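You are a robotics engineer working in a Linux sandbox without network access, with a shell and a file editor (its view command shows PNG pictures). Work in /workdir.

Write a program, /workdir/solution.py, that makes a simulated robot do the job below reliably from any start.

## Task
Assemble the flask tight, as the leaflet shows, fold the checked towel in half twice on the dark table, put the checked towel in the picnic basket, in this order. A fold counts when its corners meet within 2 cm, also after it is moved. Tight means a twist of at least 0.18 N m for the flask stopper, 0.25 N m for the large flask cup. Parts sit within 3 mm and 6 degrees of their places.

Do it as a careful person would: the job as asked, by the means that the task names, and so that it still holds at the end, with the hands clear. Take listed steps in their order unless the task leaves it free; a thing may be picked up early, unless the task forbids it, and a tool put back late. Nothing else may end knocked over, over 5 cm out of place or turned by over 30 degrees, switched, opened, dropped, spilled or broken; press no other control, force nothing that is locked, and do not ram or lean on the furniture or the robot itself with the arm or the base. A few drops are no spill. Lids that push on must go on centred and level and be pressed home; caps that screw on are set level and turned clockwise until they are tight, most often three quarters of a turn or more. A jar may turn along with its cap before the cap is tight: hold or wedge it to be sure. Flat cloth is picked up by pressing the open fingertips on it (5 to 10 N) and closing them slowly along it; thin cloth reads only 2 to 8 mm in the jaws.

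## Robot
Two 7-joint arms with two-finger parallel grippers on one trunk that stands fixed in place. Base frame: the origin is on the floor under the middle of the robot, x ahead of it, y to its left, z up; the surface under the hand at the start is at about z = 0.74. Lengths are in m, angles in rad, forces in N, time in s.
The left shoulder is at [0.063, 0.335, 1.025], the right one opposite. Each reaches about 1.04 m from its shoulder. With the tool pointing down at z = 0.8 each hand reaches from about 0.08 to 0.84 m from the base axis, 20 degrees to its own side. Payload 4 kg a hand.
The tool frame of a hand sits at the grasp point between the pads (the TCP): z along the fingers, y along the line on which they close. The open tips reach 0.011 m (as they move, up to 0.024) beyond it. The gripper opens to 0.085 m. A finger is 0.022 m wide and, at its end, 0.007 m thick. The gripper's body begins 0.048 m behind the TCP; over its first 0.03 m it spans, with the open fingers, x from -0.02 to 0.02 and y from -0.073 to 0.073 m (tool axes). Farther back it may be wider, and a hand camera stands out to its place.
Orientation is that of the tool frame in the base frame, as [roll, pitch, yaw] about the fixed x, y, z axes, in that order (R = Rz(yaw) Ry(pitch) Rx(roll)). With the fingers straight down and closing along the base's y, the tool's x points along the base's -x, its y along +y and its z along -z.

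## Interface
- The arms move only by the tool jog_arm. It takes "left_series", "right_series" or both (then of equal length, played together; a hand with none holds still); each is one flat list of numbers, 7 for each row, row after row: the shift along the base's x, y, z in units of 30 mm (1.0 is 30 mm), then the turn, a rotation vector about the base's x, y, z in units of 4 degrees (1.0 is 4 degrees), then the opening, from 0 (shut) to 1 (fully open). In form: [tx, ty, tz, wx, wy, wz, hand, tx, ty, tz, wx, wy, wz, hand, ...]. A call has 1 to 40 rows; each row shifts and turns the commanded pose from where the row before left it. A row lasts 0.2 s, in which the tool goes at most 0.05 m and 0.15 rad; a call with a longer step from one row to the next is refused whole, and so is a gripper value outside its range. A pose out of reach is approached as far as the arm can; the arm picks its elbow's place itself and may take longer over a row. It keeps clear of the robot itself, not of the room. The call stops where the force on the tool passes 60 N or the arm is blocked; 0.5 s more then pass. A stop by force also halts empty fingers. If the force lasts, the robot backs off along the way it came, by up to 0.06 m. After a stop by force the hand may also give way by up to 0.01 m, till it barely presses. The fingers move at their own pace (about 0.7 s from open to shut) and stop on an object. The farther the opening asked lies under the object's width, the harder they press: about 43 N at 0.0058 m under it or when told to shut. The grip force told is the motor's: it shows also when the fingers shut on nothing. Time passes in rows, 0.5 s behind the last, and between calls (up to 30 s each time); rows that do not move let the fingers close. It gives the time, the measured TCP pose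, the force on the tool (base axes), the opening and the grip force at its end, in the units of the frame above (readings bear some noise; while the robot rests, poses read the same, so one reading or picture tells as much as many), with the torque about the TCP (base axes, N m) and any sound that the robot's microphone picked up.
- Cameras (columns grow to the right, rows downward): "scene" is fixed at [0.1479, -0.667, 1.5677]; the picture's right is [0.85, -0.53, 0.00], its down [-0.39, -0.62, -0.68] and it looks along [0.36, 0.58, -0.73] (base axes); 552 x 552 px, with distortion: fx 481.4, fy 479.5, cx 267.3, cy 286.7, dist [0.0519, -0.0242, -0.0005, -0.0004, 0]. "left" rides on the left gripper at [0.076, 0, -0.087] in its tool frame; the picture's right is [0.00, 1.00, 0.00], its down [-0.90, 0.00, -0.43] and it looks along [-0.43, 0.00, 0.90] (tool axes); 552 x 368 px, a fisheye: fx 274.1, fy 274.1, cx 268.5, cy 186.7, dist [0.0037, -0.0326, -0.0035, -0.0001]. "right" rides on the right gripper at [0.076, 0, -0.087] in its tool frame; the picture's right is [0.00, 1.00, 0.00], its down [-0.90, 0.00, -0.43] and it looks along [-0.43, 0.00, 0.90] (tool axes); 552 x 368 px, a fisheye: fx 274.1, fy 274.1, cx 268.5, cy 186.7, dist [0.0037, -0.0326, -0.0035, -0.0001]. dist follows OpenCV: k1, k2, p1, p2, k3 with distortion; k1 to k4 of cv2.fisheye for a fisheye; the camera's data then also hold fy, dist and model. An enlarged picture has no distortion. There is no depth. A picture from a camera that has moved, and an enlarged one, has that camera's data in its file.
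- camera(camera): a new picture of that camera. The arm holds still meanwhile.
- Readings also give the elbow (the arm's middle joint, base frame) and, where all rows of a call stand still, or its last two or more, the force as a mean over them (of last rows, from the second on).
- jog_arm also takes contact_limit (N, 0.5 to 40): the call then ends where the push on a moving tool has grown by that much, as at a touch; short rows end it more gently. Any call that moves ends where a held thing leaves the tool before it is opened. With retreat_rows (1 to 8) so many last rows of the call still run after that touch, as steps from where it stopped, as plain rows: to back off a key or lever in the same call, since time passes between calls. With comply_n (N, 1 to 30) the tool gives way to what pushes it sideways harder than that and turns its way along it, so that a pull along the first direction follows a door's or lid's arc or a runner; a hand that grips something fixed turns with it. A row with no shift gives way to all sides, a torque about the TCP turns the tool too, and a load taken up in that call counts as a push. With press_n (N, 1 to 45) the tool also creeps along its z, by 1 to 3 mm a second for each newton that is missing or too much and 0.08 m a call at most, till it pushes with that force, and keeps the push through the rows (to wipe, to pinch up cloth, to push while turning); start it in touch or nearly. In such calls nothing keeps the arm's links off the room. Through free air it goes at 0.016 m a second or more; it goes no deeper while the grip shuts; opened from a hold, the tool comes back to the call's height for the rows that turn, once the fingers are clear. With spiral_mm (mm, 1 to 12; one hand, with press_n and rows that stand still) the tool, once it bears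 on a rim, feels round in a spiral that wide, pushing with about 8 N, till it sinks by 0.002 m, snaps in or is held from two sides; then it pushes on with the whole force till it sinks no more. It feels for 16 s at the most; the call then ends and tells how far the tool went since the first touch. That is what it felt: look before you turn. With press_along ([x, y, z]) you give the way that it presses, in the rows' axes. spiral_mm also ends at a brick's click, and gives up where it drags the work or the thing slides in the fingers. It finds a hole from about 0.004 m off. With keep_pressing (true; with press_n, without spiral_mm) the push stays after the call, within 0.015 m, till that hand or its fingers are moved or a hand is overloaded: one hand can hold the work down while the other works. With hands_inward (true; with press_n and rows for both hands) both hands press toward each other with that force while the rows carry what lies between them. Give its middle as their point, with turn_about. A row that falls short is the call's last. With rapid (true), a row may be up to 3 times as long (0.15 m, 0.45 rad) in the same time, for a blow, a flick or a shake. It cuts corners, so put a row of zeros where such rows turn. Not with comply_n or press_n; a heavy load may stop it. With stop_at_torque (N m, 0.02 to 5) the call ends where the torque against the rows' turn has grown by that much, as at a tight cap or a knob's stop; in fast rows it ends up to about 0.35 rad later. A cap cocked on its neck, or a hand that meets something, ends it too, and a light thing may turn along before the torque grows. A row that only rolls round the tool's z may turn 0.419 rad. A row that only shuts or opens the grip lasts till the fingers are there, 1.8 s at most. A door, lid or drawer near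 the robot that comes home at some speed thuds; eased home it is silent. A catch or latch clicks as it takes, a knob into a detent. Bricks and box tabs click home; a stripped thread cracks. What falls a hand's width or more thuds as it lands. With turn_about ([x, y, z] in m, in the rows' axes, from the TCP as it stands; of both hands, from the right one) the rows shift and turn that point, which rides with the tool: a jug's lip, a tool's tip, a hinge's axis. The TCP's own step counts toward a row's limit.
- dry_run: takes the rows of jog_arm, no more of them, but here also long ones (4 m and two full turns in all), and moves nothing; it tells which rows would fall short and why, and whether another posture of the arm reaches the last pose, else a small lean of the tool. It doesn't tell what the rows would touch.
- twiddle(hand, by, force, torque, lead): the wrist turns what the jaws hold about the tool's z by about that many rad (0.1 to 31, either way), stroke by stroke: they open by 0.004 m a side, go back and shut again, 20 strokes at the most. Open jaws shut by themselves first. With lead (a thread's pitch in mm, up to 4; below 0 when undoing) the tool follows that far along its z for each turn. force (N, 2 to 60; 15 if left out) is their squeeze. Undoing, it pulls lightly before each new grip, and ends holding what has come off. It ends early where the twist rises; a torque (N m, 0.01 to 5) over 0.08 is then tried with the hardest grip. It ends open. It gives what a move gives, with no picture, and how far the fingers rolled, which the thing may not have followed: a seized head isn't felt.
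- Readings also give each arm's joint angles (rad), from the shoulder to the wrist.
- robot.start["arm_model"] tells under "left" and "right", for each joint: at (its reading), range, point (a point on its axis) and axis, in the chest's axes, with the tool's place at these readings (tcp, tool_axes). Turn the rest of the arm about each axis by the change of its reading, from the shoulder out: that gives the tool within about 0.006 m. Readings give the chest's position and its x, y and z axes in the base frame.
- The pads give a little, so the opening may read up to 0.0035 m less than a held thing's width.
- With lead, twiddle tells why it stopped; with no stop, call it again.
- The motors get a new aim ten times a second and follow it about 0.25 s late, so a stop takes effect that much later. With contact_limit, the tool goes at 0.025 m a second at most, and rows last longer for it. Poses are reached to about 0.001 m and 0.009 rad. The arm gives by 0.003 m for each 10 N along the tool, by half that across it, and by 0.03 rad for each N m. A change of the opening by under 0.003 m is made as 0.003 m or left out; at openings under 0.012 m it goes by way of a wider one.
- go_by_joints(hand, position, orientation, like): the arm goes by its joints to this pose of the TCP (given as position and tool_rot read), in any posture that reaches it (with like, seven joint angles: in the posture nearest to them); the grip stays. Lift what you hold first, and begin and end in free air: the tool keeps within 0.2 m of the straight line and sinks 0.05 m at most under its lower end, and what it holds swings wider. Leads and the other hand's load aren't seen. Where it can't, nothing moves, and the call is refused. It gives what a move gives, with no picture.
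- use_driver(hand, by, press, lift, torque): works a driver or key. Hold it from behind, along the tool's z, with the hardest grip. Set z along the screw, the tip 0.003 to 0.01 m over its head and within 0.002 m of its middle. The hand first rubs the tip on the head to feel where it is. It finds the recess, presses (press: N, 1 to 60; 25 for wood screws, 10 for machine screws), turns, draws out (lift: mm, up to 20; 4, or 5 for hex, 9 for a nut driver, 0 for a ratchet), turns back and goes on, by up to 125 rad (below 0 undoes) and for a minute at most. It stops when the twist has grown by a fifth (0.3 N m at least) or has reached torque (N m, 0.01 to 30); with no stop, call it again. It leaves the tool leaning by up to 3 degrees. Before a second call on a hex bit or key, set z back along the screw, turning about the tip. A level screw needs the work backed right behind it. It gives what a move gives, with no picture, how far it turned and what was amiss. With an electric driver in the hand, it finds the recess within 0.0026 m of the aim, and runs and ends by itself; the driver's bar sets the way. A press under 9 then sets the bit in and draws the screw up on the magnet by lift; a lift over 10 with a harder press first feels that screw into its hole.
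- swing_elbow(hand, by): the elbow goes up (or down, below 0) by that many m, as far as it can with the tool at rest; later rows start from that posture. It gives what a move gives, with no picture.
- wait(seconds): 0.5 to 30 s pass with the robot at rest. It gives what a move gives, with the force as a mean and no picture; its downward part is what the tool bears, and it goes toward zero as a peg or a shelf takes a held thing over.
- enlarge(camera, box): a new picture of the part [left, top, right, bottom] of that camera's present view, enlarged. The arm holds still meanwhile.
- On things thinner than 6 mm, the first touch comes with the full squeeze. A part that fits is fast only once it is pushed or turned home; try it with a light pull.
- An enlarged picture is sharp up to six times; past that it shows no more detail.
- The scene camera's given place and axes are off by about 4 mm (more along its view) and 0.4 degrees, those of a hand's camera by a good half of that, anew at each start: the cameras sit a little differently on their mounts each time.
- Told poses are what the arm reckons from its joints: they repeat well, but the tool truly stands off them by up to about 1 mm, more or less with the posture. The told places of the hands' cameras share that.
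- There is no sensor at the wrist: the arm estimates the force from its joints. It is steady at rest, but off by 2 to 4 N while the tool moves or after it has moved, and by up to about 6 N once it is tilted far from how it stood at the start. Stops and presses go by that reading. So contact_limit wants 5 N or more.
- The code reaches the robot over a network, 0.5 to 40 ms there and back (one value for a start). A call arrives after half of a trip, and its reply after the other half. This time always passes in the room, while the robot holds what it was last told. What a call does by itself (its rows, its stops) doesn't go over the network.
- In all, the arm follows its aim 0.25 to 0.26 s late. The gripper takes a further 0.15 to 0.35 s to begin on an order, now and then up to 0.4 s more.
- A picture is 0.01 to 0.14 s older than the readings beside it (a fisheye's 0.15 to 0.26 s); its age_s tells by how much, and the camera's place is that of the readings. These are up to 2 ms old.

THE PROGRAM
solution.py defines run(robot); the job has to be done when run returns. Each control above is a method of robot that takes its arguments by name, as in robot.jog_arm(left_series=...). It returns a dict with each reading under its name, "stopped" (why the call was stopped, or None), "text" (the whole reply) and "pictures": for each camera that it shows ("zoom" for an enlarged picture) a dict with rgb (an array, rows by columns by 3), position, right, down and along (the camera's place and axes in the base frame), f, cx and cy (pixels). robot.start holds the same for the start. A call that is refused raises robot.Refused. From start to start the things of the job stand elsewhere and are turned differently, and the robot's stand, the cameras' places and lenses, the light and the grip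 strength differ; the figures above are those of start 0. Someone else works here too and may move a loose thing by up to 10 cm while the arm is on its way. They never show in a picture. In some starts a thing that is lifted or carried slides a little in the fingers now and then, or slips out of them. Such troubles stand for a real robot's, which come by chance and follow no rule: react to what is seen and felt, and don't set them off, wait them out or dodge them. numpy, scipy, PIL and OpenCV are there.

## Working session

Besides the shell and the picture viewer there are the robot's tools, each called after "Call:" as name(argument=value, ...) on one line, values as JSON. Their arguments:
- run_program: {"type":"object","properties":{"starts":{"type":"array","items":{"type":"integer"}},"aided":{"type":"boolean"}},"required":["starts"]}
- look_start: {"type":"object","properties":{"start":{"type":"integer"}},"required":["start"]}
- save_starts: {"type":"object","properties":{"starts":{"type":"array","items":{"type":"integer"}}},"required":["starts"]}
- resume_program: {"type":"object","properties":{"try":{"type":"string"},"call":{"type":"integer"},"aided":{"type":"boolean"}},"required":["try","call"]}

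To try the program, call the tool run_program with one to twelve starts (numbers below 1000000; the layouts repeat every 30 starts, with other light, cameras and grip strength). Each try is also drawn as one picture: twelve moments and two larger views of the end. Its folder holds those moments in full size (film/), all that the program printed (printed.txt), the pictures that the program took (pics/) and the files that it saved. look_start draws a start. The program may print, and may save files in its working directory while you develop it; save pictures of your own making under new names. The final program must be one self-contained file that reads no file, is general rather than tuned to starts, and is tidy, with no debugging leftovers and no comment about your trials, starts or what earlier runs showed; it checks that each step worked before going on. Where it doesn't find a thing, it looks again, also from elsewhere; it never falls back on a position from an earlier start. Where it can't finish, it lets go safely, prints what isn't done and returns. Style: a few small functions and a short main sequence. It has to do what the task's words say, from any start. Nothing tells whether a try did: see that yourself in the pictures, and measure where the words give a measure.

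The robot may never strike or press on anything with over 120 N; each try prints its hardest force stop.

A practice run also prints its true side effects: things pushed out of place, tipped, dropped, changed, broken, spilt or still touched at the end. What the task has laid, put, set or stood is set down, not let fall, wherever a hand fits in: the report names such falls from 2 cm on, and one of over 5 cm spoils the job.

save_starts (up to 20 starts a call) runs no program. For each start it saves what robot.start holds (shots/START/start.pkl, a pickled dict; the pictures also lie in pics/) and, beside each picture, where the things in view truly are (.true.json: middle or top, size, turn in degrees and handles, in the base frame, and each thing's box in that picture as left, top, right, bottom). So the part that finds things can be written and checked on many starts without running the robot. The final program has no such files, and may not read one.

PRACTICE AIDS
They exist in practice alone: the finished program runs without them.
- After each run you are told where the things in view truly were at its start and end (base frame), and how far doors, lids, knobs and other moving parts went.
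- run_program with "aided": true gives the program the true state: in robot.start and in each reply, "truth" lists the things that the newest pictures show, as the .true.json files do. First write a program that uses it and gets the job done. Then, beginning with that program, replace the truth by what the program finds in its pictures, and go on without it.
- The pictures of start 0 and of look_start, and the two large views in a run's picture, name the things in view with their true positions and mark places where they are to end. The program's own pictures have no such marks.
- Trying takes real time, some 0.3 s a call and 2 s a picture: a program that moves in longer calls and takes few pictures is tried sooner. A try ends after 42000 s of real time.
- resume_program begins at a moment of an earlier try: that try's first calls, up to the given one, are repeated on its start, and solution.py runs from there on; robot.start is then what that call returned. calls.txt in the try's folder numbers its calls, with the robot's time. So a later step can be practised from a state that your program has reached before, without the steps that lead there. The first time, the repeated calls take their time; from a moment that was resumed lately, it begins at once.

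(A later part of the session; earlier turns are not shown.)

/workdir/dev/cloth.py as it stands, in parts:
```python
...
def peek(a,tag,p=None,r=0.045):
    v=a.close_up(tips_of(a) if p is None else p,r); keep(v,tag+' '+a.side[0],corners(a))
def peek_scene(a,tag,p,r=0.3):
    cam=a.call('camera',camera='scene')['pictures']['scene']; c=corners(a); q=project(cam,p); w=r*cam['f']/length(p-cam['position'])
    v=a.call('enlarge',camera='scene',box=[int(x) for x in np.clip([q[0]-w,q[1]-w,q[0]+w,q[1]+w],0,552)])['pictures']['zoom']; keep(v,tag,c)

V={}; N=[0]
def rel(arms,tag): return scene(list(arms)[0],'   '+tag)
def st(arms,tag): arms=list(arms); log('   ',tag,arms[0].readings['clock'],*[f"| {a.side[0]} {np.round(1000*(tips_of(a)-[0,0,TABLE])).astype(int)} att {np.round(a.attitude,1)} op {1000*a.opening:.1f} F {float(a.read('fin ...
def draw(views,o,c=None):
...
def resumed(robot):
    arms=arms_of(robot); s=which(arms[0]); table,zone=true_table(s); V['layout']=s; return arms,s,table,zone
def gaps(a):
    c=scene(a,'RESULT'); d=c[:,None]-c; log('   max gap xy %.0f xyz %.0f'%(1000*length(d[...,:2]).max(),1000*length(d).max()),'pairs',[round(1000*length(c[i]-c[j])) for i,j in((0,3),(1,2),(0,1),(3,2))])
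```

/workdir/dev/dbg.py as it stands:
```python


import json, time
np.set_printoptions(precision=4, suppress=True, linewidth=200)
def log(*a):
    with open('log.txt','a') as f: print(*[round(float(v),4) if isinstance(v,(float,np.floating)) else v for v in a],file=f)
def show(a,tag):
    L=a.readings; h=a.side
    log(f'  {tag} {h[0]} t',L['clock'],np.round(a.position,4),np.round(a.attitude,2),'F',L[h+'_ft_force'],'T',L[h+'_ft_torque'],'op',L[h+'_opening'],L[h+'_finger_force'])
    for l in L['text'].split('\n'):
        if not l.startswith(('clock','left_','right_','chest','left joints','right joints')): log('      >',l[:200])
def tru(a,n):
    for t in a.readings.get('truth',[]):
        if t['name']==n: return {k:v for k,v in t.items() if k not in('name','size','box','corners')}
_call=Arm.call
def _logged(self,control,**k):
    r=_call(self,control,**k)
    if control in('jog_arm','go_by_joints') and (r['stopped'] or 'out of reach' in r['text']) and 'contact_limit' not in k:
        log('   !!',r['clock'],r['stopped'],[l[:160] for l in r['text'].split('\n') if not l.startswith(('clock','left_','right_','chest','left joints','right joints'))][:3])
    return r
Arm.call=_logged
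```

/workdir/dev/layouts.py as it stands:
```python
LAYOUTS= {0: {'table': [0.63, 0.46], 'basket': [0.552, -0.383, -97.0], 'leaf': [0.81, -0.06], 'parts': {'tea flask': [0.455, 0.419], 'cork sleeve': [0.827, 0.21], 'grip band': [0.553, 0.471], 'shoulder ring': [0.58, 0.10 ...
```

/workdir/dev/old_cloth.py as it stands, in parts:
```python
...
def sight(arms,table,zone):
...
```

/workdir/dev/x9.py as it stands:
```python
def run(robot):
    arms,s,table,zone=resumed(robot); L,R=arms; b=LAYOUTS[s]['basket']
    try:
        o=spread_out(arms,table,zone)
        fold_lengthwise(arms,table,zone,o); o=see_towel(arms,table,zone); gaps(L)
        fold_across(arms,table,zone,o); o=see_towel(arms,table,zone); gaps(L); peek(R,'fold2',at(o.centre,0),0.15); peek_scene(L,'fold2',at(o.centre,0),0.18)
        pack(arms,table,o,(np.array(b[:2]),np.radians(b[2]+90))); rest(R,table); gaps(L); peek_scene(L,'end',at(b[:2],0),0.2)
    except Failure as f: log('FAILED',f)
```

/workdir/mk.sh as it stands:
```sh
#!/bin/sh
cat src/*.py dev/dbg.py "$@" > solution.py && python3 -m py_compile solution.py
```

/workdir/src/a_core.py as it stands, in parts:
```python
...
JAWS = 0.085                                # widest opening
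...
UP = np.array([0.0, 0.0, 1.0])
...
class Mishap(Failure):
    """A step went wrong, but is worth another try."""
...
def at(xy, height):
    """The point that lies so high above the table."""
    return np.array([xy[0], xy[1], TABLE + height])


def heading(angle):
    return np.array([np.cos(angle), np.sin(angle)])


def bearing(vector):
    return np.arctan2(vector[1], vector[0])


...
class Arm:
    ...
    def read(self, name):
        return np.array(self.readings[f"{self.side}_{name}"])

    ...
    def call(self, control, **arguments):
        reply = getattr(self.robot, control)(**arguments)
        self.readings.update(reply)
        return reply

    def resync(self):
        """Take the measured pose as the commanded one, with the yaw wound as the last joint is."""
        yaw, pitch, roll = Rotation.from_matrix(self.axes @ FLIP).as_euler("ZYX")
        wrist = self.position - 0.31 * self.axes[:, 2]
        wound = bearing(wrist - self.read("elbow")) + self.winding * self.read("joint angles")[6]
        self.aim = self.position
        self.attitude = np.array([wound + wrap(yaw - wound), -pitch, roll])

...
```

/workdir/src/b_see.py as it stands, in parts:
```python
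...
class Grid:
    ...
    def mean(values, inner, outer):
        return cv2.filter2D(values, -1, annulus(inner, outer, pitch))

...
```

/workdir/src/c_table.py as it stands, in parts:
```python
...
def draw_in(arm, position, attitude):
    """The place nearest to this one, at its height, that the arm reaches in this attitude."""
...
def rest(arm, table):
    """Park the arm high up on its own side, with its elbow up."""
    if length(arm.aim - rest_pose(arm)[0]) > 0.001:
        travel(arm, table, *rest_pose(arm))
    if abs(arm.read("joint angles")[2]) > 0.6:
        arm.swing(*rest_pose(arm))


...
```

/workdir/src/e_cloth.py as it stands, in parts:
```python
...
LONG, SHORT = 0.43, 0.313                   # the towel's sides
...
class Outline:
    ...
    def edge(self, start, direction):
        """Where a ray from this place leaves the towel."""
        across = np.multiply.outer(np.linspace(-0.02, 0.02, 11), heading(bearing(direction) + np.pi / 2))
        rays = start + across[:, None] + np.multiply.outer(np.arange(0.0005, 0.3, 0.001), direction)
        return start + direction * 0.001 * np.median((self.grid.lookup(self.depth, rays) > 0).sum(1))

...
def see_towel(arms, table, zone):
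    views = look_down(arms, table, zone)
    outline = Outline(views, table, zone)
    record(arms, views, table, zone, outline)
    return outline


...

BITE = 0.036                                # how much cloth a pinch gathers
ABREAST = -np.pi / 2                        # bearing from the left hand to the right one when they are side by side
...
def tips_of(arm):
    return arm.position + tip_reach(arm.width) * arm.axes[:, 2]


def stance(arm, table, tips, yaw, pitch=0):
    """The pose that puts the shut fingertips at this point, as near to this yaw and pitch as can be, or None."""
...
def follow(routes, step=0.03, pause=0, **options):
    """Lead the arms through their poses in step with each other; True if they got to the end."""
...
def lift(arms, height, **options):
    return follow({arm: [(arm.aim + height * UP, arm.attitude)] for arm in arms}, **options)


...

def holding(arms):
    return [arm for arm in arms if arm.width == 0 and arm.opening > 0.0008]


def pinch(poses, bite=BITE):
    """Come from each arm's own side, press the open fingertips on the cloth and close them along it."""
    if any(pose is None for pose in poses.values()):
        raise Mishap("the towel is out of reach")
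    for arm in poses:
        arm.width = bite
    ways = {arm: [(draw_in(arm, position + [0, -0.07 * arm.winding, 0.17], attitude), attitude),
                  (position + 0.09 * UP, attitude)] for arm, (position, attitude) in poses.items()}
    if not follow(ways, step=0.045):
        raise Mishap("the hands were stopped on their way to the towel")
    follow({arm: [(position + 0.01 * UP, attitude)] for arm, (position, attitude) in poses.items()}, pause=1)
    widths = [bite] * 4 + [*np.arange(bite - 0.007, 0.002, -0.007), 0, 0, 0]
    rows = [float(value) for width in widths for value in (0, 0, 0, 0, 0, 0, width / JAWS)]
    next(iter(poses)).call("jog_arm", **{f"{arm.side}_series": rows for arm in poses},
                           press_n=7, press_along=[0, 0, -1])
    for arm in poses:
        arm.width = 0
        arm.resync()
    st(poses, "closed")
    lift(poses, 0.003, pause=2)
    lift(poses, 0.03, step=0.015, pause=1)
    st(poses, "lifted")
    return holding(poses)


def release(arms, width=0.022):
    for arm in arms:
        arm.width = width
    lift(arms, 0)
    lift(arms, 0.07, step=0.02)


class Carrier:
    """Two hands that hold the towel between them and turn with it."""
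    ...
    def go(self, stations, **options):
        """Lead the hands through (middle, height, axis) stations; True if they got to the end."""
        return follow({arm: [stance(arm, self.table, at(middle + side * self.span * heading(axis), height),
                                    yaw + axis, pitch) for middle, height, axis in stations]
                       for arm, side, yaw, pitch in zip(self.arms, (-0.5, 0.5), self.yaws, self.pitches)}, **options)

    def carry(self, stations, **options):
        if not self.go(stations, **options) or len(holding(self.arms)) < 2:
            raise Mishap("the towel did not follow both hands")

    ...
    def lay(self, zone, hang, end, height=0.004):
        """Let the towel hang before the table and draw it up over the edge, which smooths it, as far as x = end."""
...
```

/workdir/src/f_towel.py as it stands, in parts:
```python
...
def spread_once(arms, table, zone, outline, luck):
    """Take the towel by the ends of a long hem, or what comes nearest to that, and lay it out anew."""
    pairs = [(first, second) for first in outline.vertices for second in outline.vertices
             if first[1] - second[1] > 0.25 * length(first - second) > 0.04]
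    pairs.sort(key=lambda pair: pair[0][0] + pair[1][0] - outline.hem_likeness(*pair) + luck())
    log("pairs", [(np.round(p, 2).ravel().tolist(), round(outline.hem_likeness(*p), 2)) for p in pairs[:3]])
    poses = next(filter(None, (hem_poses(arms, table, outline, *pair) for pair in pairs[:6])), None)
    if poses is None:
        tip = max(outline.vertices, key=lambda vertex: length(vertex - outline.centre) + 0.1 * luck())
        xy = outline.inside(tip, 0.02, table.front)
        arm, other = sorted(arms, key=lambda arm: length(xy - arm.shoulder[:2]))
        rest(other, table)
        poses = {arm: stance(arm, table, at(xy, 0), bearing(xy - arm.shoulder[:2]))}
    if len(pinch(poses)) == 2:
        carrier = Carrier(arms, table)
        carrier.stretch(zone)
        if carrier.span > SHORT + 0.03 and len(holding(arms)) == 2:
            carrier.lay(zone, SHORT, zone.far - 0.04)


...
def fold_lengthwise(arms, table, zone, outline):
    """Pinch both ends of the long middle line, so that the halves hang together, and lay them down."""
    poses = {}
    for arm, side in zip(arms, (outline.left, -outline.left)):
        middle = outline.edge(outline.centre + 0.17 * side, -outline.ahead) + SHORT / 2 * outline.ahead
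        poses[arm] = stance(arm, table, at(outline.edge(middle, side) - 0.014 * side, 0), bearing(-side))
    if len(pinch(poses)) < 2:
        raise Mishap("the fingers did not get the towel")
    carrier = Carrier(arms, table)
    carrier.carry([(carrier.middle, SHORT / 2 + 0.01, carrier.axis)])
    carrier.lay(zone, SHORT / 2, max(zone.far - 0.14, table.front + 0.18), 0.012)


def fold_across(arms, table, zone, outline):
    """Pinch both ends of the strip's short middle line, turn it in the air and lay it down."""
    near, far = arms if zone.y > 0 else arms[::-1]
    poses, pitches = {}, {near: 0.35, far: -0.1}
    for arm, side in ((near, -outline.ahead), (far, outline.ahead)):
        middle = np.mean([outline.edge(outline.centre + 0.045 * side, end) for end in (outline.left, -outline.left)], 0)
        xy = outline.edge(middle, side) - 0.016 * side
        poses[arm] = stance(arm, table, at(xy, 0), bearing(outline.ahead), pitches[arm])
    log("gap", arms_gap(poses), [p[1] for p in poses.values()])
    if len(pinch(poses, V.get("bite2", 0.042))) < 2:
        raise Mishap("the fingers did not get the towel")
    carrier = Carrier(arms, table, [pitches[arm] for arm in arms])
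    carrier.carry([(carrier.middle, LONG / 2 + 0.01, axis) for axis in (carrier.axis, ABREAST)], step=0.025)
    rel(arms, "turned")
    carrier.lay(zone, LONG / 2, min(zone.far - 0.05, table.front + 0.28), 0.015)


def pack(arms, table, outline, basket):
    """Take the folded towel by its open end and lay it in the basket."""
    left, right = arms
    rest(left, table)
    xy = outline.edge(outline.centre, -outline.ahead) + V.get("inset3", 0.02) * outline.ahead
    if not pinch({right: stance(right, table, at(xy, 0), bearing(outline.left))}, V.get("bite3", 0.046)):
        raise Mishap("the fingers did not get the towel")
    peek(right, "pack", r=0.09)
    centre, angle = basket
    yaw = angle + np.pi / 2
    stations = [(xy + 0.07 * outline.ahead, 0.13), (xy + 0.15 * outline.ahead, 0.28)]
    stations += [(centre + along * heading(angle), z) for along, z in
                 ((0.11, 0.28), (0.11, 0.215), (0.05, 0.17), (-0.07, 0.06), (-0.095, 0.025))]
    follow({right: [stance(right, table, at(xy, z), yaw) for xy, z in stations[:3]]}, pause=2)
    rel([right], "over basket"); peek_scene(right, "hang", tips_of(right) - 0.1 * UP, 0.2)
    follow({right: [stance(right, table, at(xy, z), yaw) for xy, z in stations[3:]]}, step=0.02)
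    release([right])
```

Call:
resume_program(try="022_start2", call=140, aided=true)

```text
start 2: the program ran to its end; ended at 390 s after 63 calls; force stops 0; side effects: none; picture: runs/032_start2/film.png
truly, at the start (base frame, m): tea flask middle [0.514, 0.281, 0.821], turned 170.0 degrees; cork sleeve middle [0.651, 0.192, 0.77], turned -117.0 degrees; grip band middle [0.392, 0.292, 0.749], turned -10.0 degrees; shoulder ring middle [0.513, 0.378, 0.745], turned 99.0 degrees; leaf infuser middle [0.707, 0.432, 0.765], turned 135.0 degrees; stopper seal middle [0.559, 0.093, 0.746], turned -3.0 degrees; small flask cup middle [0.542, 0.171, 0.764], turned -117.0 degrees; flask stopper middle [0.611, 0.275, 0.751], turned -125.0 degrees; large flask cup middle [0.635, 0.383, 0.771], turned -4.0 degrees; checked towel middle [0.547, -0.132, 0.762], its own corners [[0.534, -0.098, 0.741], [0.655, -0.196, 0.772], [0.568, -0.145, 0.798], [0.458, -0.041, 0.741]], 23% lying open; dark table top [0.58, 0.41, 0.74], turned -90.0 degrees; picnic basket top [0.512, -0.433, 0.745], turned -93.0 degrees; flask leaflet middle [0.757, -0.14, 0.883], turned -89.0 degrees
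truly, at the end (base frame, m): tea flask middle [0.74, 0.37, 0.821], turned -130.0 degrees; cork sleeve middle [0.74, 0.15, 0.77], turned -49.0 degrees; grip band middle [0.759, 0.219, 0.749], turned -113.0 degrees; shoulder ring middle [0.75, 0.49, 0.745], turned 176.0 degrees; leaf infuser middle [0.707, 0.432, 0.765], turned 135.0 degrees; stopper seal middle [0.6, 0.489, 0.746], turned 108.0 degrees; small flask cup middle [0.641, 0.419, 0.764], turned -66.0 degrees; flask stopper middle [0.67, 0.49, 0.752], turned -14.0 degrees; large flask cup middle [0.759, 0.29, 0.771], turned 82.0 degrees; checked towel middle [0.456, -0.011, 0.744], its own corners [[0.34, 0.218, 0.741], [0.301, -0.191, 0.735], [0.559, -0.218, 0.741], [0.601, 0.144, 0.741]], 80% lying open; dark table top [0.58, 0.41, 0.74], turned -90.0 degrees; picnic basket top [0.512, -0.433, 0.745], turned -93.0 degrees; flask leaflet middle [0.757, -0.14, 0.883], turned -89.0 degrees; picnic basket middle [0.512, -0.433, 0.767], turned -93.0 degrees; red airlock middle [0.63, 0.543, 0.778], turned -90.0 degrees; blue airlock middle [0.63, 0.605, 0.778], turned -90.0 degrees
```

```bash
cd /workdir; d=$(ls -d runs/* | tail -1); echo $d; cat $d/log.txt; cp $d/peek.png /tmp/m.png
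```

```text
runs/032_start2
now t 274.5 real 3 [[347,215,1],[344,-207,14],[658,-203,12],[634,219,4]] open 0.97 
TRIAL [(0.014, 0.02, 0.05, 0), (0.24, 0.025, 0.06, 3.141592653589793)] 7
    closed 286.0 | l [361 204   1] att [-1.5 -0.  -0. ] op 2.4 F 28 | r [372 -19   2] att [ 1.6 -0.   0. ] op 2.7 F 21
    lifted 288.2 | l [361 205  24] att [-1.5  0.  -0. ] op 2.4 F 28 | r [370 -20  23] att [ 1.6 -0.   0. ] op 2.7 F 21
now t 294.3 real 68 [[350,218,1],[324,-188,14],[637,-207,11],[629,212,4]] open 0.9 
TRIAL [(0.19, 0.03, 0.05, 0), (0.416, 0.014, 0.05, 3.141592653589793)] 7
    closed 307.0 | l [368  39   1] att [-1.6  0.  -0. ] op 6.3 F 4 | r [ 346 -186    2] att [1.5 0.  0. ] op 2.4 F 27
    lifted 309.7 | l [367  40  23] att [-1.6  0.  -0. ] op 2.4 F 28 | r [ 346 -186   25] att [1.5 0.  0. ] op 2.4 F 26
now t 315.2 real 151 [[326,208,1],[319,-187,1],[611,-223,10],[631,205,4]] open 0.91 
TRIAL [(0.1, 0.03, 0.06, 0), (0.33, 0.039, 0.06, 3.141592653589793)] 7
    closed 322.0 | l [357 124   3] att [-1.6  0.  -0. ] op 7.5 F 26 | r [ 358 -105    2] att [ 1.5 -0.   0. ] op 8.4 F 27
    lifted 324.7 | l [355 124  24] att [-1.6  0.  -0. ] op 2.7 F 12 | r [ 357 -105   25] att [ 1.5 -0.   0. ] op 2.7 F 28
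now t 331.1 real 215 [[337,212,1],[302,-184,-3],[578,-233,10],[611,193,4]] open 0.86 
TRIAL [(0.014, 0.147, 0.05, 0), (0.416, 0.147, 0.06, 3.141592653589793)] 7
    closed 343.3 | l [483 202   2] att [-1.7  0.   0. ] op 5.7 F 3 | r [ 450 -198    2] att [ 1.5  0.  -0. ] op 9.9 F 27
    lifted 346.0 | l [482 202  23] att [-1.7  0.   0. ] op 2.4 F 28 | r [ 449 -199   24] att [ 1.5  0.  -0. ] op 9.6 F 26
now t 352.4 real 287 [[331,216,1],[299,-181,-21],[565,-227,9],[600,185,4]] open 0.82 
TRIAL [(0.1, 0.166, 0.044, 0), (0.33, 0.166, 0.05, 3.141592653589793)] 7
    closed 359.5 | l [489 116   3] att [-1.7  0.   0. ] op 2.4 F 12 | r [ 471 -109    2] att [1.5 0.  0. ] op 8.4 F 22
    lifted 361.7 | l [490 117  23] att [-1.7  0.   0. ] op 2.4 F 12 | r [ 471 -109   24] att [1.5 0.  0. ] op 7.5 F 19
now t 365.9 real 335 [[339,220,1],[301,-191,-5],[545,-238,7],[615,182,4]] open 0.82 
TRIAL [(0.02, 0.25, 0.05, 1.5707963267948966), (0.41, 0.25, 0.04, 1.5707963267948966)] 7
    closed 379.9 | l [593 168   1] att [-0.1  0.  -0. ] op 8.7 F 28 | r [ 544 -205    2] att [-0.1  0.   0. ] op 7.2 F 9
    lifted 382.1 | l [590 168  22] att [-0.1  0.  -0. ] op 2.4 F 28 | r [ 543 -205   23] att [-0.1  0.   0. ] op 7.2 F 9
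```

View /tmp/m.png

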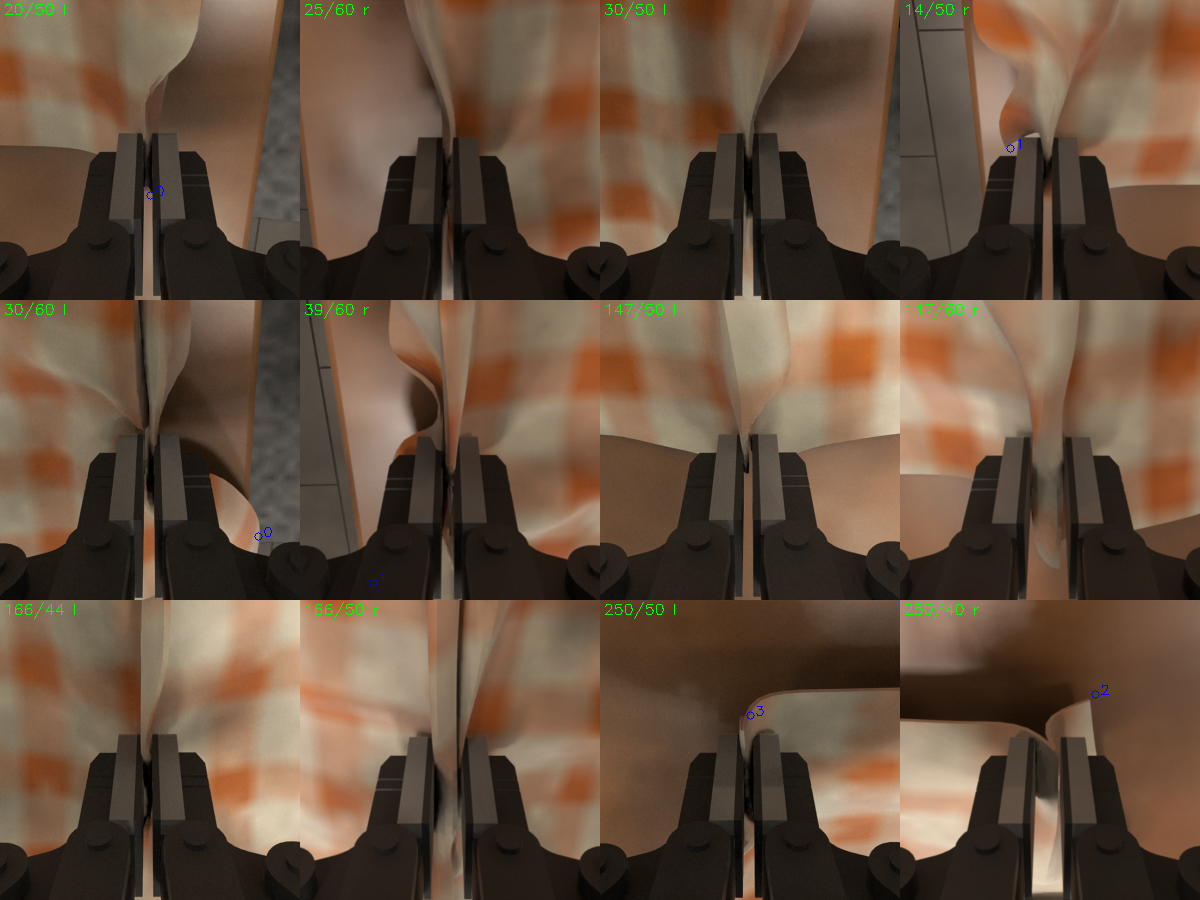

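```bash
cd /workdir
python3 - <<'EOF'
p='src/e_cloth.py'; s=open(p).read()
s=s.replace("BITE = 0.036 ","BITE = 0.05  ")
s=s.replace('''def release(arms, width=0.022):
''','''def release(arms, width=0.022):
    if not arms:
        return
''')
open(p,'w').write(s)
p='src/f_towel.py'; s=open(p).read()
s=s.replace("    if len(pinch(poses)) < 2:\n        raise Mishap(\"the fingers did not get the towel\")\n    carrier = Carrier(arms, table)\n    carrier.carry([(carrier.middle, SHORT","    if len(pinch(poses, 0.041)) < 2:\n        raise Mishap(\"the fingers did not get the towel\")\n    carrier = Carrier(arms, table)\n    carrier.carry([(carrier.middle, SHORT")
s=s.replace('V.get("bite2", 0.042)','V.get("bite2", 0.046)').replace('V.get("bite3", 0.046)','V.get("bite3", 0.056)')
open(p,'w').write(s)
EOF
sed -i 's/o=spread_out(arms,table,zone)/o=see_towel(arms,table,zone)/' dev/x9.py; ./mk.sh dev/layouts.py dev/cloth.py dev/x9.py
cat > dev/last.sh <<'EOF'
#!/bin/sh
# show the log of the newest run(s) and make /tmp/m.png of sights + peeks
cd /workdir; n=${1:-$(ls runs | tail -1 | cut -c1-3)}
for d in runs/${n}_start${2:-*}; do echo "== $d"; cut -c1-${W:-230} $d/log.txt; done
python3 - "$n" "${2:-*}" <<'PY'
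import cv2,numpy as np,glob,sys,re
rows=[]
for d in sorted(glob.glob(f'runs/{sys.argv[1]}_start{sys.argv[2]}')):
    ims=[]
    for f in sorted(glob.glob(d+'/sight*.png'),key=lambda f:int(re.findall(r'sight(\d+)',f)[0])):
        i=cv2.imread(f); cv2.putText(i,re.sub('.*start','',f).replace('sight','')[:-4],(2,12),0,0.45,(255,255,0),1); ims.append(i)
    if ims:
        ims+=[ims[0]*0]*(-len(ims)%5); rows+=[np.hstack(ims[i:i+5]) for i in range(0,len(ims),5)]
    p=cv2.imread(d+'/peek.png')
    if p is not None: rows.append(np.pad(p,((0,0),(0,1500-p.shape[1]),(0,0))))
if rows: cv2.imwrite('/tmp/m.png',np.vstack(rows))
PY
EOF
chmod +x dev/last.sh
```

```text
(no output)
```

Call:
resume_program(try="022_start2", call=140, aided=true)

```text
start 2: the program ran to its end; ended at 291 s after 15 calls; force stops 0; side effects: picnic towel is still touched; picture: runs/033_start2/film.png
truly, at the start (base frame, m): tea flask middle [0.514, 0.281, 0.821], turned 170.0 degrees; cork sleeve middle [0.651, 0.192, 0.77], turned -117.0 degrees; grip band middle [0.392, 0.292, 0.749], turned -10.0 degrees; shoulder ring middle [0.513, 0.378, 0.745], turned 99.0 degrees; leaf infuser middle [0.707, 0.432, 0.765], turned 135.0 degrees; stopper seal middle [0.559, 0.093, 0.746], turned -3.0 degrees; small flask cup middle [0.542, 0.171, 0.764], turned -117.0 degrees; flask stopper middle [0.611, 0.275, 0.751], turned -125.0 degrees; large flask cup middle [0.635, 0.383, 0.771], turned -4.0 degrees; checked towel middle [0.547, -0.132, 0.762], its own corners [[0.534, -0.098, 0.741], [0.655, -0.196, 0.772], [0.568, -0.145, 0.798], [0.458, -0.041, 0.741]], 23% lying open; dark table top [0.58, 0.41, 0.74], turned -90.0 degrees; picnic basket top [0.512, -0.433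, 0.745], turned -93.0 degrees; flask leaflet middle [0.757, -0.14, 0.883], turned -89.0 degrees
truly, at the end (base frame, m): tea flask middle [0.74, 0.37, 0.821], turned -130.0 degrees; cork sleeve middle [0.74, 0.15, 0.77], turned -49.0 degrees; grip band middle [0.759, 0.219, 0.749], turned -113.0 degrees; shoulder ring middle [0.75, 0.49, 0.745], turned 176.0 degrees; leaf infuser middle [0.707, 0.432, 0.765], turned 135.0 degrees; stopper seal middle [0.6, 0.489, 0.746], turned 108.0 degrees; small flask cup middle [0.641, 0.419, 0.764], turned -66.0 degrees; flask stopper middle [0.67, 0.49, 0.752], turned -14.0 degrees; large flask cup middle [0.759, 0.29, 0.771], turned 82.0 degrees; checked towel middle [0.498, 0.0, 0.745], its own corners [[0.341, 0.21, 0.741], [0.37, -0.216, 0.753], [0.641, -0.215, 0.747], [0.638, 0.216, 0.744]], 92% lying open; dark table top [0.58, 0.41, 0.74], turned -90.0 degrees; picnic basket top [0.512, -0.433, 0.745], turned -93.0 degrees; picnic basket middle [0.512, -0.433, 0.767], turned -93.0 degrees; flask leaflet middle [0.757, -0.14, 0.883], turned -89.0 degrees; red airlock middle [0.63, 0.543, 0.778], turned -90.0 degrees; yellow vented lid middle [0.415, 0.59, 0.75], turned -90.0 degrees
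```

```bash
/workdir/dev/last.sh
```

```text
== runs/033_start2
SIGHT 0 size [314. 433.] area 0.981 miss [18, 11, 18, 4] t 278.9 real 10 [[347,215,1],[344,-207,14],[658,-203,12],[634,219,4]] open 0.97 
    closed 289.0 | l [496 208   1] att [-1.5 -0.   0. ] op 0.0 F 22 | r [ 505 -196    2] att [ 1.6 -0.  -0. ] op 2.4 F 26
    lifted 291.4 | l [497 208  32] att [-1.5 -0.   0. ] op 0.0 F 23 | r [ 505 -197   32] att [ 1.6 -0.  -0. ] op 2.4 F 26
FAILED the fingers did not get the towel[ WARN:0@0.008] global loadsave.cpp:275 findDecoder imread_('runs/033_start2/peek.png'): can't open/read file: check file path/integrity
```

View /tmp/m.png

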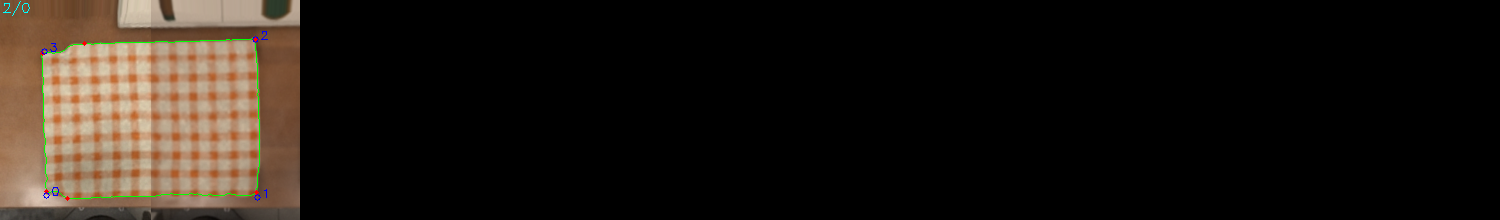

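```bash
cd /workdir; python3 - <<'EOF'
p='src/e_cloth.py'; s=open(p).read()
old=s[s.index("def pinch("):s.index("def release(")]
new='''def gather(poses, bite):
    """Press the open fingertips on the cloth, close them along it and lift it a little."""
    for arm in poses:
        arm.width = bite
    follow({arm: [(position + height * UP, attitude) for height in (0.03, 0.008)]
            for arm, (position, attitude) in poses.items()}, pause=2)
    st(poses, "hover")
    widths = [bite] * 5 + [*np.arange(bite - 0.006, 0.002, -0.006), 0, 0, 0]
    rows = [float(value) for width in widths for value in (0, 0, 0, 0, 0, 0, width / JAWS)]
    next(iter(poses)).call("jog_arm", **{f"{arm.side}_series": rows for arm in poses},
                           press_n=V.get("press", 9), press_along=[0, 0, -1])
    for arm in poses:
        arm.width = 0
        arm.resync()
    st(poses, "closed")
    lift(poses, 0.004, pause=2)
    lift(poses, 0.016, step=0.015, pause=1)
    st(poses, "lifted %d" % (1000 * bite))


def pinch(poses, bite=BITE):
    """Come from each arm's own side and pinch the cloth; a hand that gets nothing tries a wider bite."""
    if any(pose is None for pose in poses.values()):
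        raise Mishap("the towel is out of reach")
    for arm in poses:
        arm.width = bite
    if not follow({arm: [(draw_in(arm, position + [0, -0.07 * arm.winding, 0.17], attitude), attitude),
                         (position + 0.09 * UP, attitude)] for arm, (position, attitude) in poses.items()}, step=0.045):
        raise Mishap("the hands were stopped on their way to the towel")
    for wider in (0, 0.005, 0.012, 0.02):
        gather({arm: pose for arm, pose in poses.items() if not holding([arm])}, bite + wider)
        if len(holding(poses)) == len(poses):
            return
    release(list(poses))
    raise Mishap("the fingers did not get the towel")


'''
s=s.replace(old,new).replace("arm.opening > 0.0008","arm.opening > 0.0015")
open(p,'w').write(s)
p='src/f_towel.py'; s=open(p).read()
s=s.replace('''    if len(pinch(poses)) == 2:
        carrier''','''    pinch(poses)
    if len(poses) == 2:
        carrier''')
s=s.replace('''    if len(pinch(poses, 0.041)) < 2:
        raise Mishap("the fingers did not get the towel")
''','''    pinch(poses, 0.041)
''').replace('''    if len(pinch(poses, V.get("bite2", 0.046))) < 2:
        raise Mishap("the fingers did not get the towel")
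''','''    pinch(poses, V.get("bite2", 0.046))
''').replace('''    if not pinch({right: stance(right, table, at(xy, 0), bearing(outline.left))}, V.get("bite3", 0.056)):
        raise Mishap("the fingers did not get the towel")
''','''    pinch({right: stance(right, table, at(xy, 0), bearing(outline.left))}, V.get("bite3", 0.056))
''')
open(p,'w').write(s)
p='dev/cloth.py'; s=open(p).read()
s=s.replace("""F {float(a.read('finger_force')):.0f}\"""","""F {float(a.read('finger_force')):.0f} Fz {a.read('ft_force')[2]:.1f}\"""")
open(p,'w').write(s)
EOF
sed -i 's/p=cv2.imread(d+.\/peek.png.)/p=cv2.imread(d+"\/peek.png") if glob.glob(d+"\/peek.png") else None/' dev/last.sh
./mk.sh dev/layouts.py dev/cloth.py dev/x9.py
```

```text
(no output)
```

Call:
resume_program(try="022_start2", call=140, aided=true)

```text
start 2: the program ran to its end; ended at 383 s after 62 calls; force stops 0; side effects: picnic towel is still touched; picture: runs/034_start2/film.png
truly, at the start (base frame, m): tea flask middle [0.514, 0.281, 0.821], turned 170.0 degrees; cork sleeve middle [0.651, 0.192, 0.77], turned -117.0 degrees; grip band middle [0.392, 0.292, 0.749], turned -10.0 degrees; shoulder ring middle [0.513, 0.378, 0.745], turned 99.0 degrees; leaf infuser middle [0.707, 0.432, 0.765], turned 135.0 degrees; stopper seal middle [0.559, 0.093, 0.746], turned -3.0 degrees; small flask cup middle [0.542, 0.171, 0.764], turned -117.0 degrees; flask stopper middle [0.611, 0.275, 0.751], turned -125.0 degrees; large flask cup middle [0.635, 0.383, 0.771], turned -4.0 degrees; checked towel middle [0.547, -0.132, 0.762], its own corners [[0.534, -0.098, 0.741], [0.655, -0.196, 0.772], [0.568, -0.145, 0.798], [0.458, -0.041, 0.741]], 23% lying open; dark table top [0.58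, 0.41, 0.74], turned -90.0 degrees; picnic basket top [0.512, -0.433, 0.745], turned -93.0 degrees; flask leaflet middle [0.757, -0.14, 0.883], turned -89.0 degrees
truly, at the end (base frame, m): tea flask middle [0.74, 0.37, 0.821], turned -130.0 degrees; cork sleeve middle [0.74, 0.15, 0.77], turned -49.0 degrees; grip band middle [0.759, 0.219, 0.749], turned -113.0 degrees; shoulder ring middle [0.75, 0.49, 0.745], turned 176.0 degrees; leaf infuser middle [0.707, 0.432, 0.765], turned 135.0 degrees; stopper seal middle [0.6, 0.489, 0.746], turned 108.0 degrees; small flask cup middle [0.641, 0.419, 0.764], turned -66.0 degrees; flask stopper middle [0.67, 0.49, 0.752], turned -14.0 degrees; large flask cup middle [0.759, 0.29, 0.771], turned 82.0 degrees; checked towel middle [0.602, -0.37, 0.86], its own corners [[0.587, -0.492, 1.033], [0.48, -0.265, 0.741], [0.462, -0.279, 0.741], [0.617, -0.465, 1.013]], 28% lying open; dark table top [0.58, 0.41, 0.74], turned -90.0 degrees; picnic basket top [0.512, -0.433, 0.745], turned -93.0 degrees; picnic basket middle [0.512, -0.433, 0.767], turned -93.0 degrees; flask leaflet middle [0.757, -0.14, 0.883], turned -89.0 degrees; yellow vented lid middle [0.415, 0.59, 0.75], turned -90.0 degrees; airlock bell middle [0.51, 0.6, 0.755], turned -90.0 degrees
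```

```bash
/workdir/dev/last.sh
```

```text
== runs/034_start2
SIGHT 0 size [314. 433.] area 0.981 miss [19, 11, 18, 4] t 278.9 real 8 [[347,215,1],[344,-207,14],[658,-203,12],[634,219,4]] open 0.97 
    hover 284.5 | l [496 208   9] att [-1.5 -0.  -0. ] op 41.1 F 0 Fz 2.3 | r [ 505 -197    9] att [ 1.6 -0.  -0. ] op 40.8 F 0 Fz 0.1
    closed 293.0 | l [497 207   2] att [-1.5 -0.   0. ] op 5.1 F 4 Fz 9.2 | r [ 506 -196    2] att [ 1.6 -0.  -0. ] op 6.3 F 4 Fz 7.9
    lifted 41 295.7 | l [496 208  19] att [-1.5 -0.   0. ] op 2.4 F 28 Fz -1.3 | r [ 505 -197   18] att [ 1.6 -0.  -0. ] op 2.4 F 27 Fz 0.4
   laid t 302.1 real 95 [[406,212,1],[402,-215,15],[407,-225,1],[403,209,1]] open 0.5 
SIGHT 1 size [159. 436.] area 0.495 miss [16, 9, 13, 2] t 312.9 real 112 [[406,212,1],[402,-215,15],[407,-225,1],[404,210,1]] open 0.5 
RESULT t 312.9 real 113 [[406,212,1],[402,-215,15],[407,-225,1],[404,210,1]] open 0.5 
   max gap xy 437 xyz 437 pairs [3, 18, 427, 435]
gap 0.1759 [array([ 0.0155,  0.35  , -0.    ]), array([ 0.0155, -0.1   , -0.    ])]
    hover 317.4 | r [415  -3  10] att [ 0.   0.3 -0. ] op 46.5 F 0 Fz -0.4 | l [538   1   9] att [ 0.  -0.1 -0. ] op 46.5 F 0 Fz 0.2
    closed 326.3 | r [417  -3   6] att [0.  0.4 0. ] op 3.6 F 3 Fz 8.8 | l [539   1   3] att [ 0.  -0.1 -0. ] op 8.7 F 18 Fz 8.5
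    lifted 46 329.0 | r [415  -3  22] att [0.  0.4 0. ] op 2.4 F 28 Fz 0.4 | l [537   2  16] att [ 0.  -0.1 -0. ] op 3.6 F 28 Fz -2.7
   turned t 333.5 real 208 [[481,-60,22],[506,-73,31],[505,-10,1],[439,2,1]] open 0.07 
   laid t 338.9 real 243 [[408,-67,1],[417,-81,1],[379,-19,2],[379,-10,5]] open 0.27 
SIGHT 2 size [251. 176.] area 0.278 miss [28, 37, 20, 6] t 350.7 real 269 [[411,-64,1],[419,-79,1],[382,-16,2],[383,-7,5]] open 0.29 
RESULT t 350.7 real 270 [[411,-64,1],[419,-79,1],[382,-16,2],[383,-7,5]] open 0.29 
   max gap xy 80 xyz 81 pairs [64, 73, 17, 10]
    hover 365.8 | r [409  17   8] att [ 1.5 -0.  -0. ] op 56.1 F 0 Fz 0.4
    closed 374.3 | r [411  19   4] att [ 1.5 -0.  -0. ] op 3.6 F 21 Fz 8.1
    lifted 56 376.5 | r [409  16  18] att [ 1.5 -0.  -0. ] op 3.6 F 20 Fz -1.9
   over basket t 382.8 real 374 [[587,-492,293],[480,-265,1],[462,-279,1],[617,-465,273]] open 0.28 
FAILED the towel is out of reach
```

View /tmp/m.png

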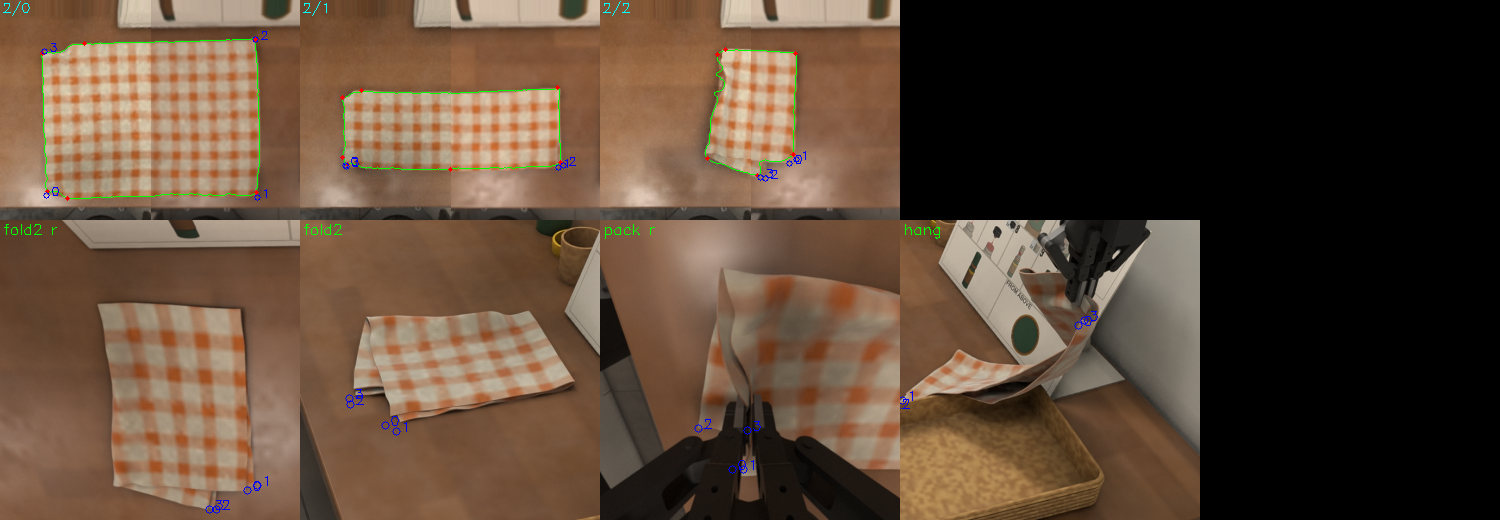

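```bash
cd /workdir; cut -c1-70 runs/034_start2/calls.txt | sed -n '158,175p'
python3 - <<'EOF'
p='src/e_cloth.py'; s=open(p).read()
s=s.replace("def pinch(poses, bite=BITE):","def pinch(poses, bite=BITE, least=0.0015):")
s=s.replace('''        gather({arm: pose for arm, pose in poses.items() if not holding([arm])}, bite + wider)
        if len(holding(poses)) == len(poses):
''','''        gather({arm: pose for arm, pose in poses.items() if not holding([arm], least)}, bite + wider)
        if len(holding(poses, least)) == len(poses):
''').replace("def holding(arms):","def holding(arms, least=0.0015):").replace("arm.opening > 0.0015","arm.opening > least")
s=s.replace('''    for arm in poses:
        arm.width = bite
    follow({arm: [(position + height''','''    for arm in poses:
        if arm.width == 0:
            arm.go(poses[arm][0] + 0.004 * UP)
        arm.width = bite
    follow({arm: [(position + height''')
open(p,'w').write(s)
p='src/f_towel.py'; s=open(p).read()
s=s.replace("{near: 0.35, far: -0.1}","{near: 0.03, far: -0.28}").replace("- 0.016 * side","- 0.012 * side")
s=s.replace('V.get("bite2", 0.046))','V.get("bite2", 0.046), 0.003)')
old=s[s.index("def pack("):]
new='''def pack(arms, table, outline, basket):
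    """Take the folded towel by its last fold and lay it in the basket."""
    left, right = arms
    rest(left, table)
    xy = outline.edge(outline.centre, outline.ahead) - V.get("inset3", 0.014) * outline.ahead
    pinch({right: stance(right, table, at(xy, 0), bearing(outline.ahead))}, V.get("bite3", 0.056), 0.003)
    peek(right, "pack", r=0.09)
    centre, angle = basket
    follow({right: [stance(right, table, at(xy - 0.06 * outline.ahead, 0.13), bearing(outline.ahead), 0.3),
                    stance(right, table, at(xy - 0.12 * outline.ahead, 0.28), bearing(outline.ahead), 0.5)]}, pause=2)
    rel([right], "lifted"); peek_scene(right, "hang", tips_of(right) - 0.1 * UP, 0.2)
    stations = [(centre + along * heading(angle), z, pitch) for along, z, pitch in
                ((-0.1, 0.28, 0.5), (-0.1, 0.215, 0.5), (-0.04, 0.17, 0.5), (0.07, 0.06, 0.3), (0.095, 0.02, 0.2))]
    follow({right: [stance(right, table, at(xy, z), angle, pitch) for xy, z, pitch in stations[:2]]}, pause=2)
    rel([right], "over basket"); peek_scene(right, "hang", tips_of(right) - 0.1 * UP, 0.2)
    follow({right: [stance(right, table, at(xy, z), angle, pitch) for xy, z, pitch in stations[2:]]}, step=0.02)
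    release([right], 0.05)
'''
s=s.replace(old,new)
open(p,'w').write(s)
EOF
cat > dev/x11.py <<'EOF'
def run(robot):
    arms,s,table,zone=resumed(robot); L,R=arms; b=LAYOUTS[s]['basket']
    try:
        o=see_towel(arms,table,zone); gaps(L)
        fold_across(arms,table,zone,o); o=see_towel(arms,table,zone); gaps(L); peek(R,'fold2',at(o.centre,0),0.15); peek_scene(L,'fold2',at(o.centre,0),0.18)
        pack(arms,table,o,(np.array(b[:2]),np.radians(b[2]+90))); rest(R,table); gaps(L); peek_scene(L,'end',at(b[:2],0),0.2)
    except Failure as f: log('FAILED',f)
EOF
./mk.sh dev/layouts.py dev/cloth.py dev/x11.py
```

```text
158 302.1 s camera
159 303.2 s jog_arm
160 304.5 s jog_arm
161 306.1 s jog_arm
162 310.4 s jog_arm
163 310.4 s camera
164 310.4 s camera
165 312.9 s jog_arm
166 312.9 s camera
167 312.9 s camera
168 313.3 s camera
169 315.9 s jog_arm
170 317.4 s jog_arm
171 326.3 s jog_arm
172 327.4 s jog_arm
173 329.0 s jog_arm
174 333.5 s jog_arm
175 333.5 s camera
```

Call:
resume_program(try="034_start2", call=160, aided=true)

```text
start 2: the program ran to its end; ended at 316 s after 12 calls; force stops 0; side effects: none; picture: runs/035_start2/film.png
truly, at the start (base frame, m): tea flask middle [0.514, 0.281, 0.821], turned 170.0 degrees; cork sleeve middle [0.651, 0.192, 0.77], turned -117.0 degrees; grip band middle [0.392, 0.292, 0.749], turned -10.0 degrees; shoulder ring middle [0.513, 0.378, 0.745], turned 99.0 degrees; leaf infuser middle [0.707, 0.432, 0.765], turned 135.0 degrees; stopper seal middle [0.559, 0.093, 0.746], turned -3.0 degrees; small flask cup middle [0.542, 0.171, 0.764], turned -117.0 degrees; flask stopper middle [0.611, 0.275, 0.751], turned -125.0 degrees; large flask cup middle [0.635, 0.383, 0.771], turned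 -4.0 degrees; checked towel middle [0.547, -0.132, 0.762], its own corners [[0.534, -0.098, 0.741], [0.655, -0.196, 0.772], [0.568, -0.145, 0.798], [0.458, -0.041, 0.741]], 23% lying open; dark table top [0.58, 0.41, 0.74], turned -90.0 degrees; picnic basket top [0.512, -0.433, 0.745], turned -93.0 degrees; flask leaflet middle [0.757, -0.14, 0.883], turned -89.0 degrees
truly, at the end (base frame, m): tea flask middle [0.74, 0.37, 0.821], turned -130.0 degrees; cork sleeve middle [0.74, 0.15, 0.77], turned -49.0 degrees; grip band middle [0.759, 0.219, 0.749], turned -113.0 degrees; shoulder ring middle [0.75, 0.49, 0.745], turned 176.0 degrees; leaf infuser middle [0.707, 0.432, 0.765], turned 135.0 degrees; stopper seal middle [0.6, 0.489, 0.746], turned 108.0 degrees; small flask cup middle [0.641, 0.419, 0.764], turned -66.0 degrees; flask stopper middle [0.67, 0.49, 0.752], turned -14.0 degrees; large flask cup middle [0.759, 0.29, 0.771], turned 82.0 degrees; checked towel middle [0.472, -0.005, 0.742], its own corners [[0.406, 0.212, 0.741], [0.402, -0.215, 0.755], [0.407, -0.225, 0.741], [0.404, 0.21, 0.741]], 50% lying open; dark table top [0.58, 0.41, 0.74], turned -90.0 degrees; picnic basket top [0.512, -0.433, 0.745], turned -93.0 degrees; flask leaflet middle [0.757, -0.14, 0.883], turned -89.0 degrees; picnic basket middle [0.512, -0.433, 0.767], turned -93.0 degrees
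```

```bash
/workdir/dev/last.sh
```

```text
== runs/035_start2
SIGHT 0 size [159. 436.] area 0.496 miss [17, 10, 12, 2] t 313.0 real 101 [[406,212,1],[402,-215,15],[407,-225,1],[404,210,1]] open 0.5 
RESULT t 313.0 real 102 [[406,212,1],[402,-215,15],[407,-225,1],[404,210,1]] open 0.5 
   max gap xy 437 xyz 437 pairs [3, 18, 427, 435]
gap 0.1432 [array([ 0.0159,  0.03  , -0.    ]), array([ 0.0159, -0.28  , -0.    ])]
   !! 316.5 stopped in row 8 (left hand): the arm was blocked (arm near the other arm); the commanded pose is now the measured one ['left hand out of reach, approached as far as the arm can: row 8 (row 8: the arm would meet the ot
FAILED the hands were stopped on their way to the towel
```

View /tmp/m.png

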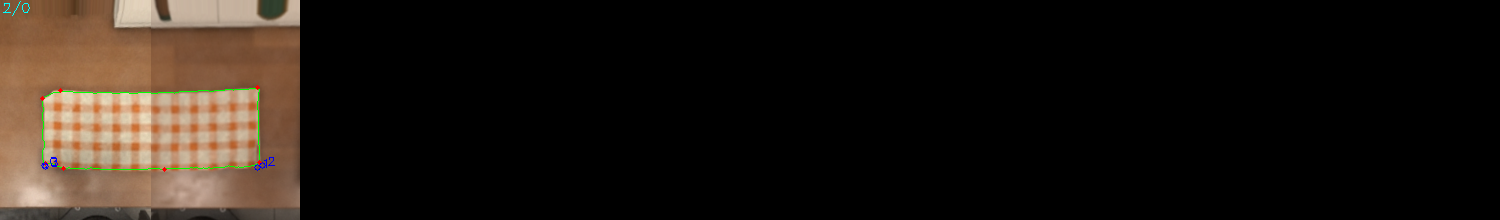

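```bash
cd /workdir; python3 - <<'EOF'
p='src/f_towel.py'; s=open(p).read()
old=s[s.index("def fold_across("):s.index("def pack(")]
new='''def fold_across(arms, table, zone, outline):
    """Pinch both ends of the strip's short middle line, turn it in the air and lay it down."""
    near, far = arms if zone.y > 0 else arms[::-1]
    pitches, yaw = {near: 0.4, far: -0.05}, bearing(outline.ahead)
    rest(far, table)
    for arm, side in ((near, -outline.ahead), (far, outline.ahead)):
        middle = np.mean([outline.edge(outline.centre + 0.045 * side, end) for end in (outline.left, -outline.left)], 0)
        xy = outline.edge(middle, side) - 0.014 * side
        pinch({arm: stance(arm, table, at(xy, 0), yaw, min(pitches[arm], 0))}, V.get("bite2", 0.046), 0.003)
        peek(arm, "F2")
        follow({arm: [stance(arm, table, at(xy, 0.016), yaw, pitches[arm])]})
    carrier = Carrier(arms, table, [pitches[arm] for arm in arms])
    carrier.carry([(carrier.middle, LONG / 2 + 0.01, axis) for axis in (carrier.axis, ABREAST)], step=0.025)
    rel(arms, "turned"); st(arms, "turned")
    carrier.lay(zone, LONG / 2, min(zone.far - 0.05, table.front + 0.28), 0.015)


'''
s=s.replace(old,new)
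open(p,'w').write(s)
EOF
./mk.sh dev/layouts.py dev/cloth.py dev/x11.py
```

```text
(no output)
```

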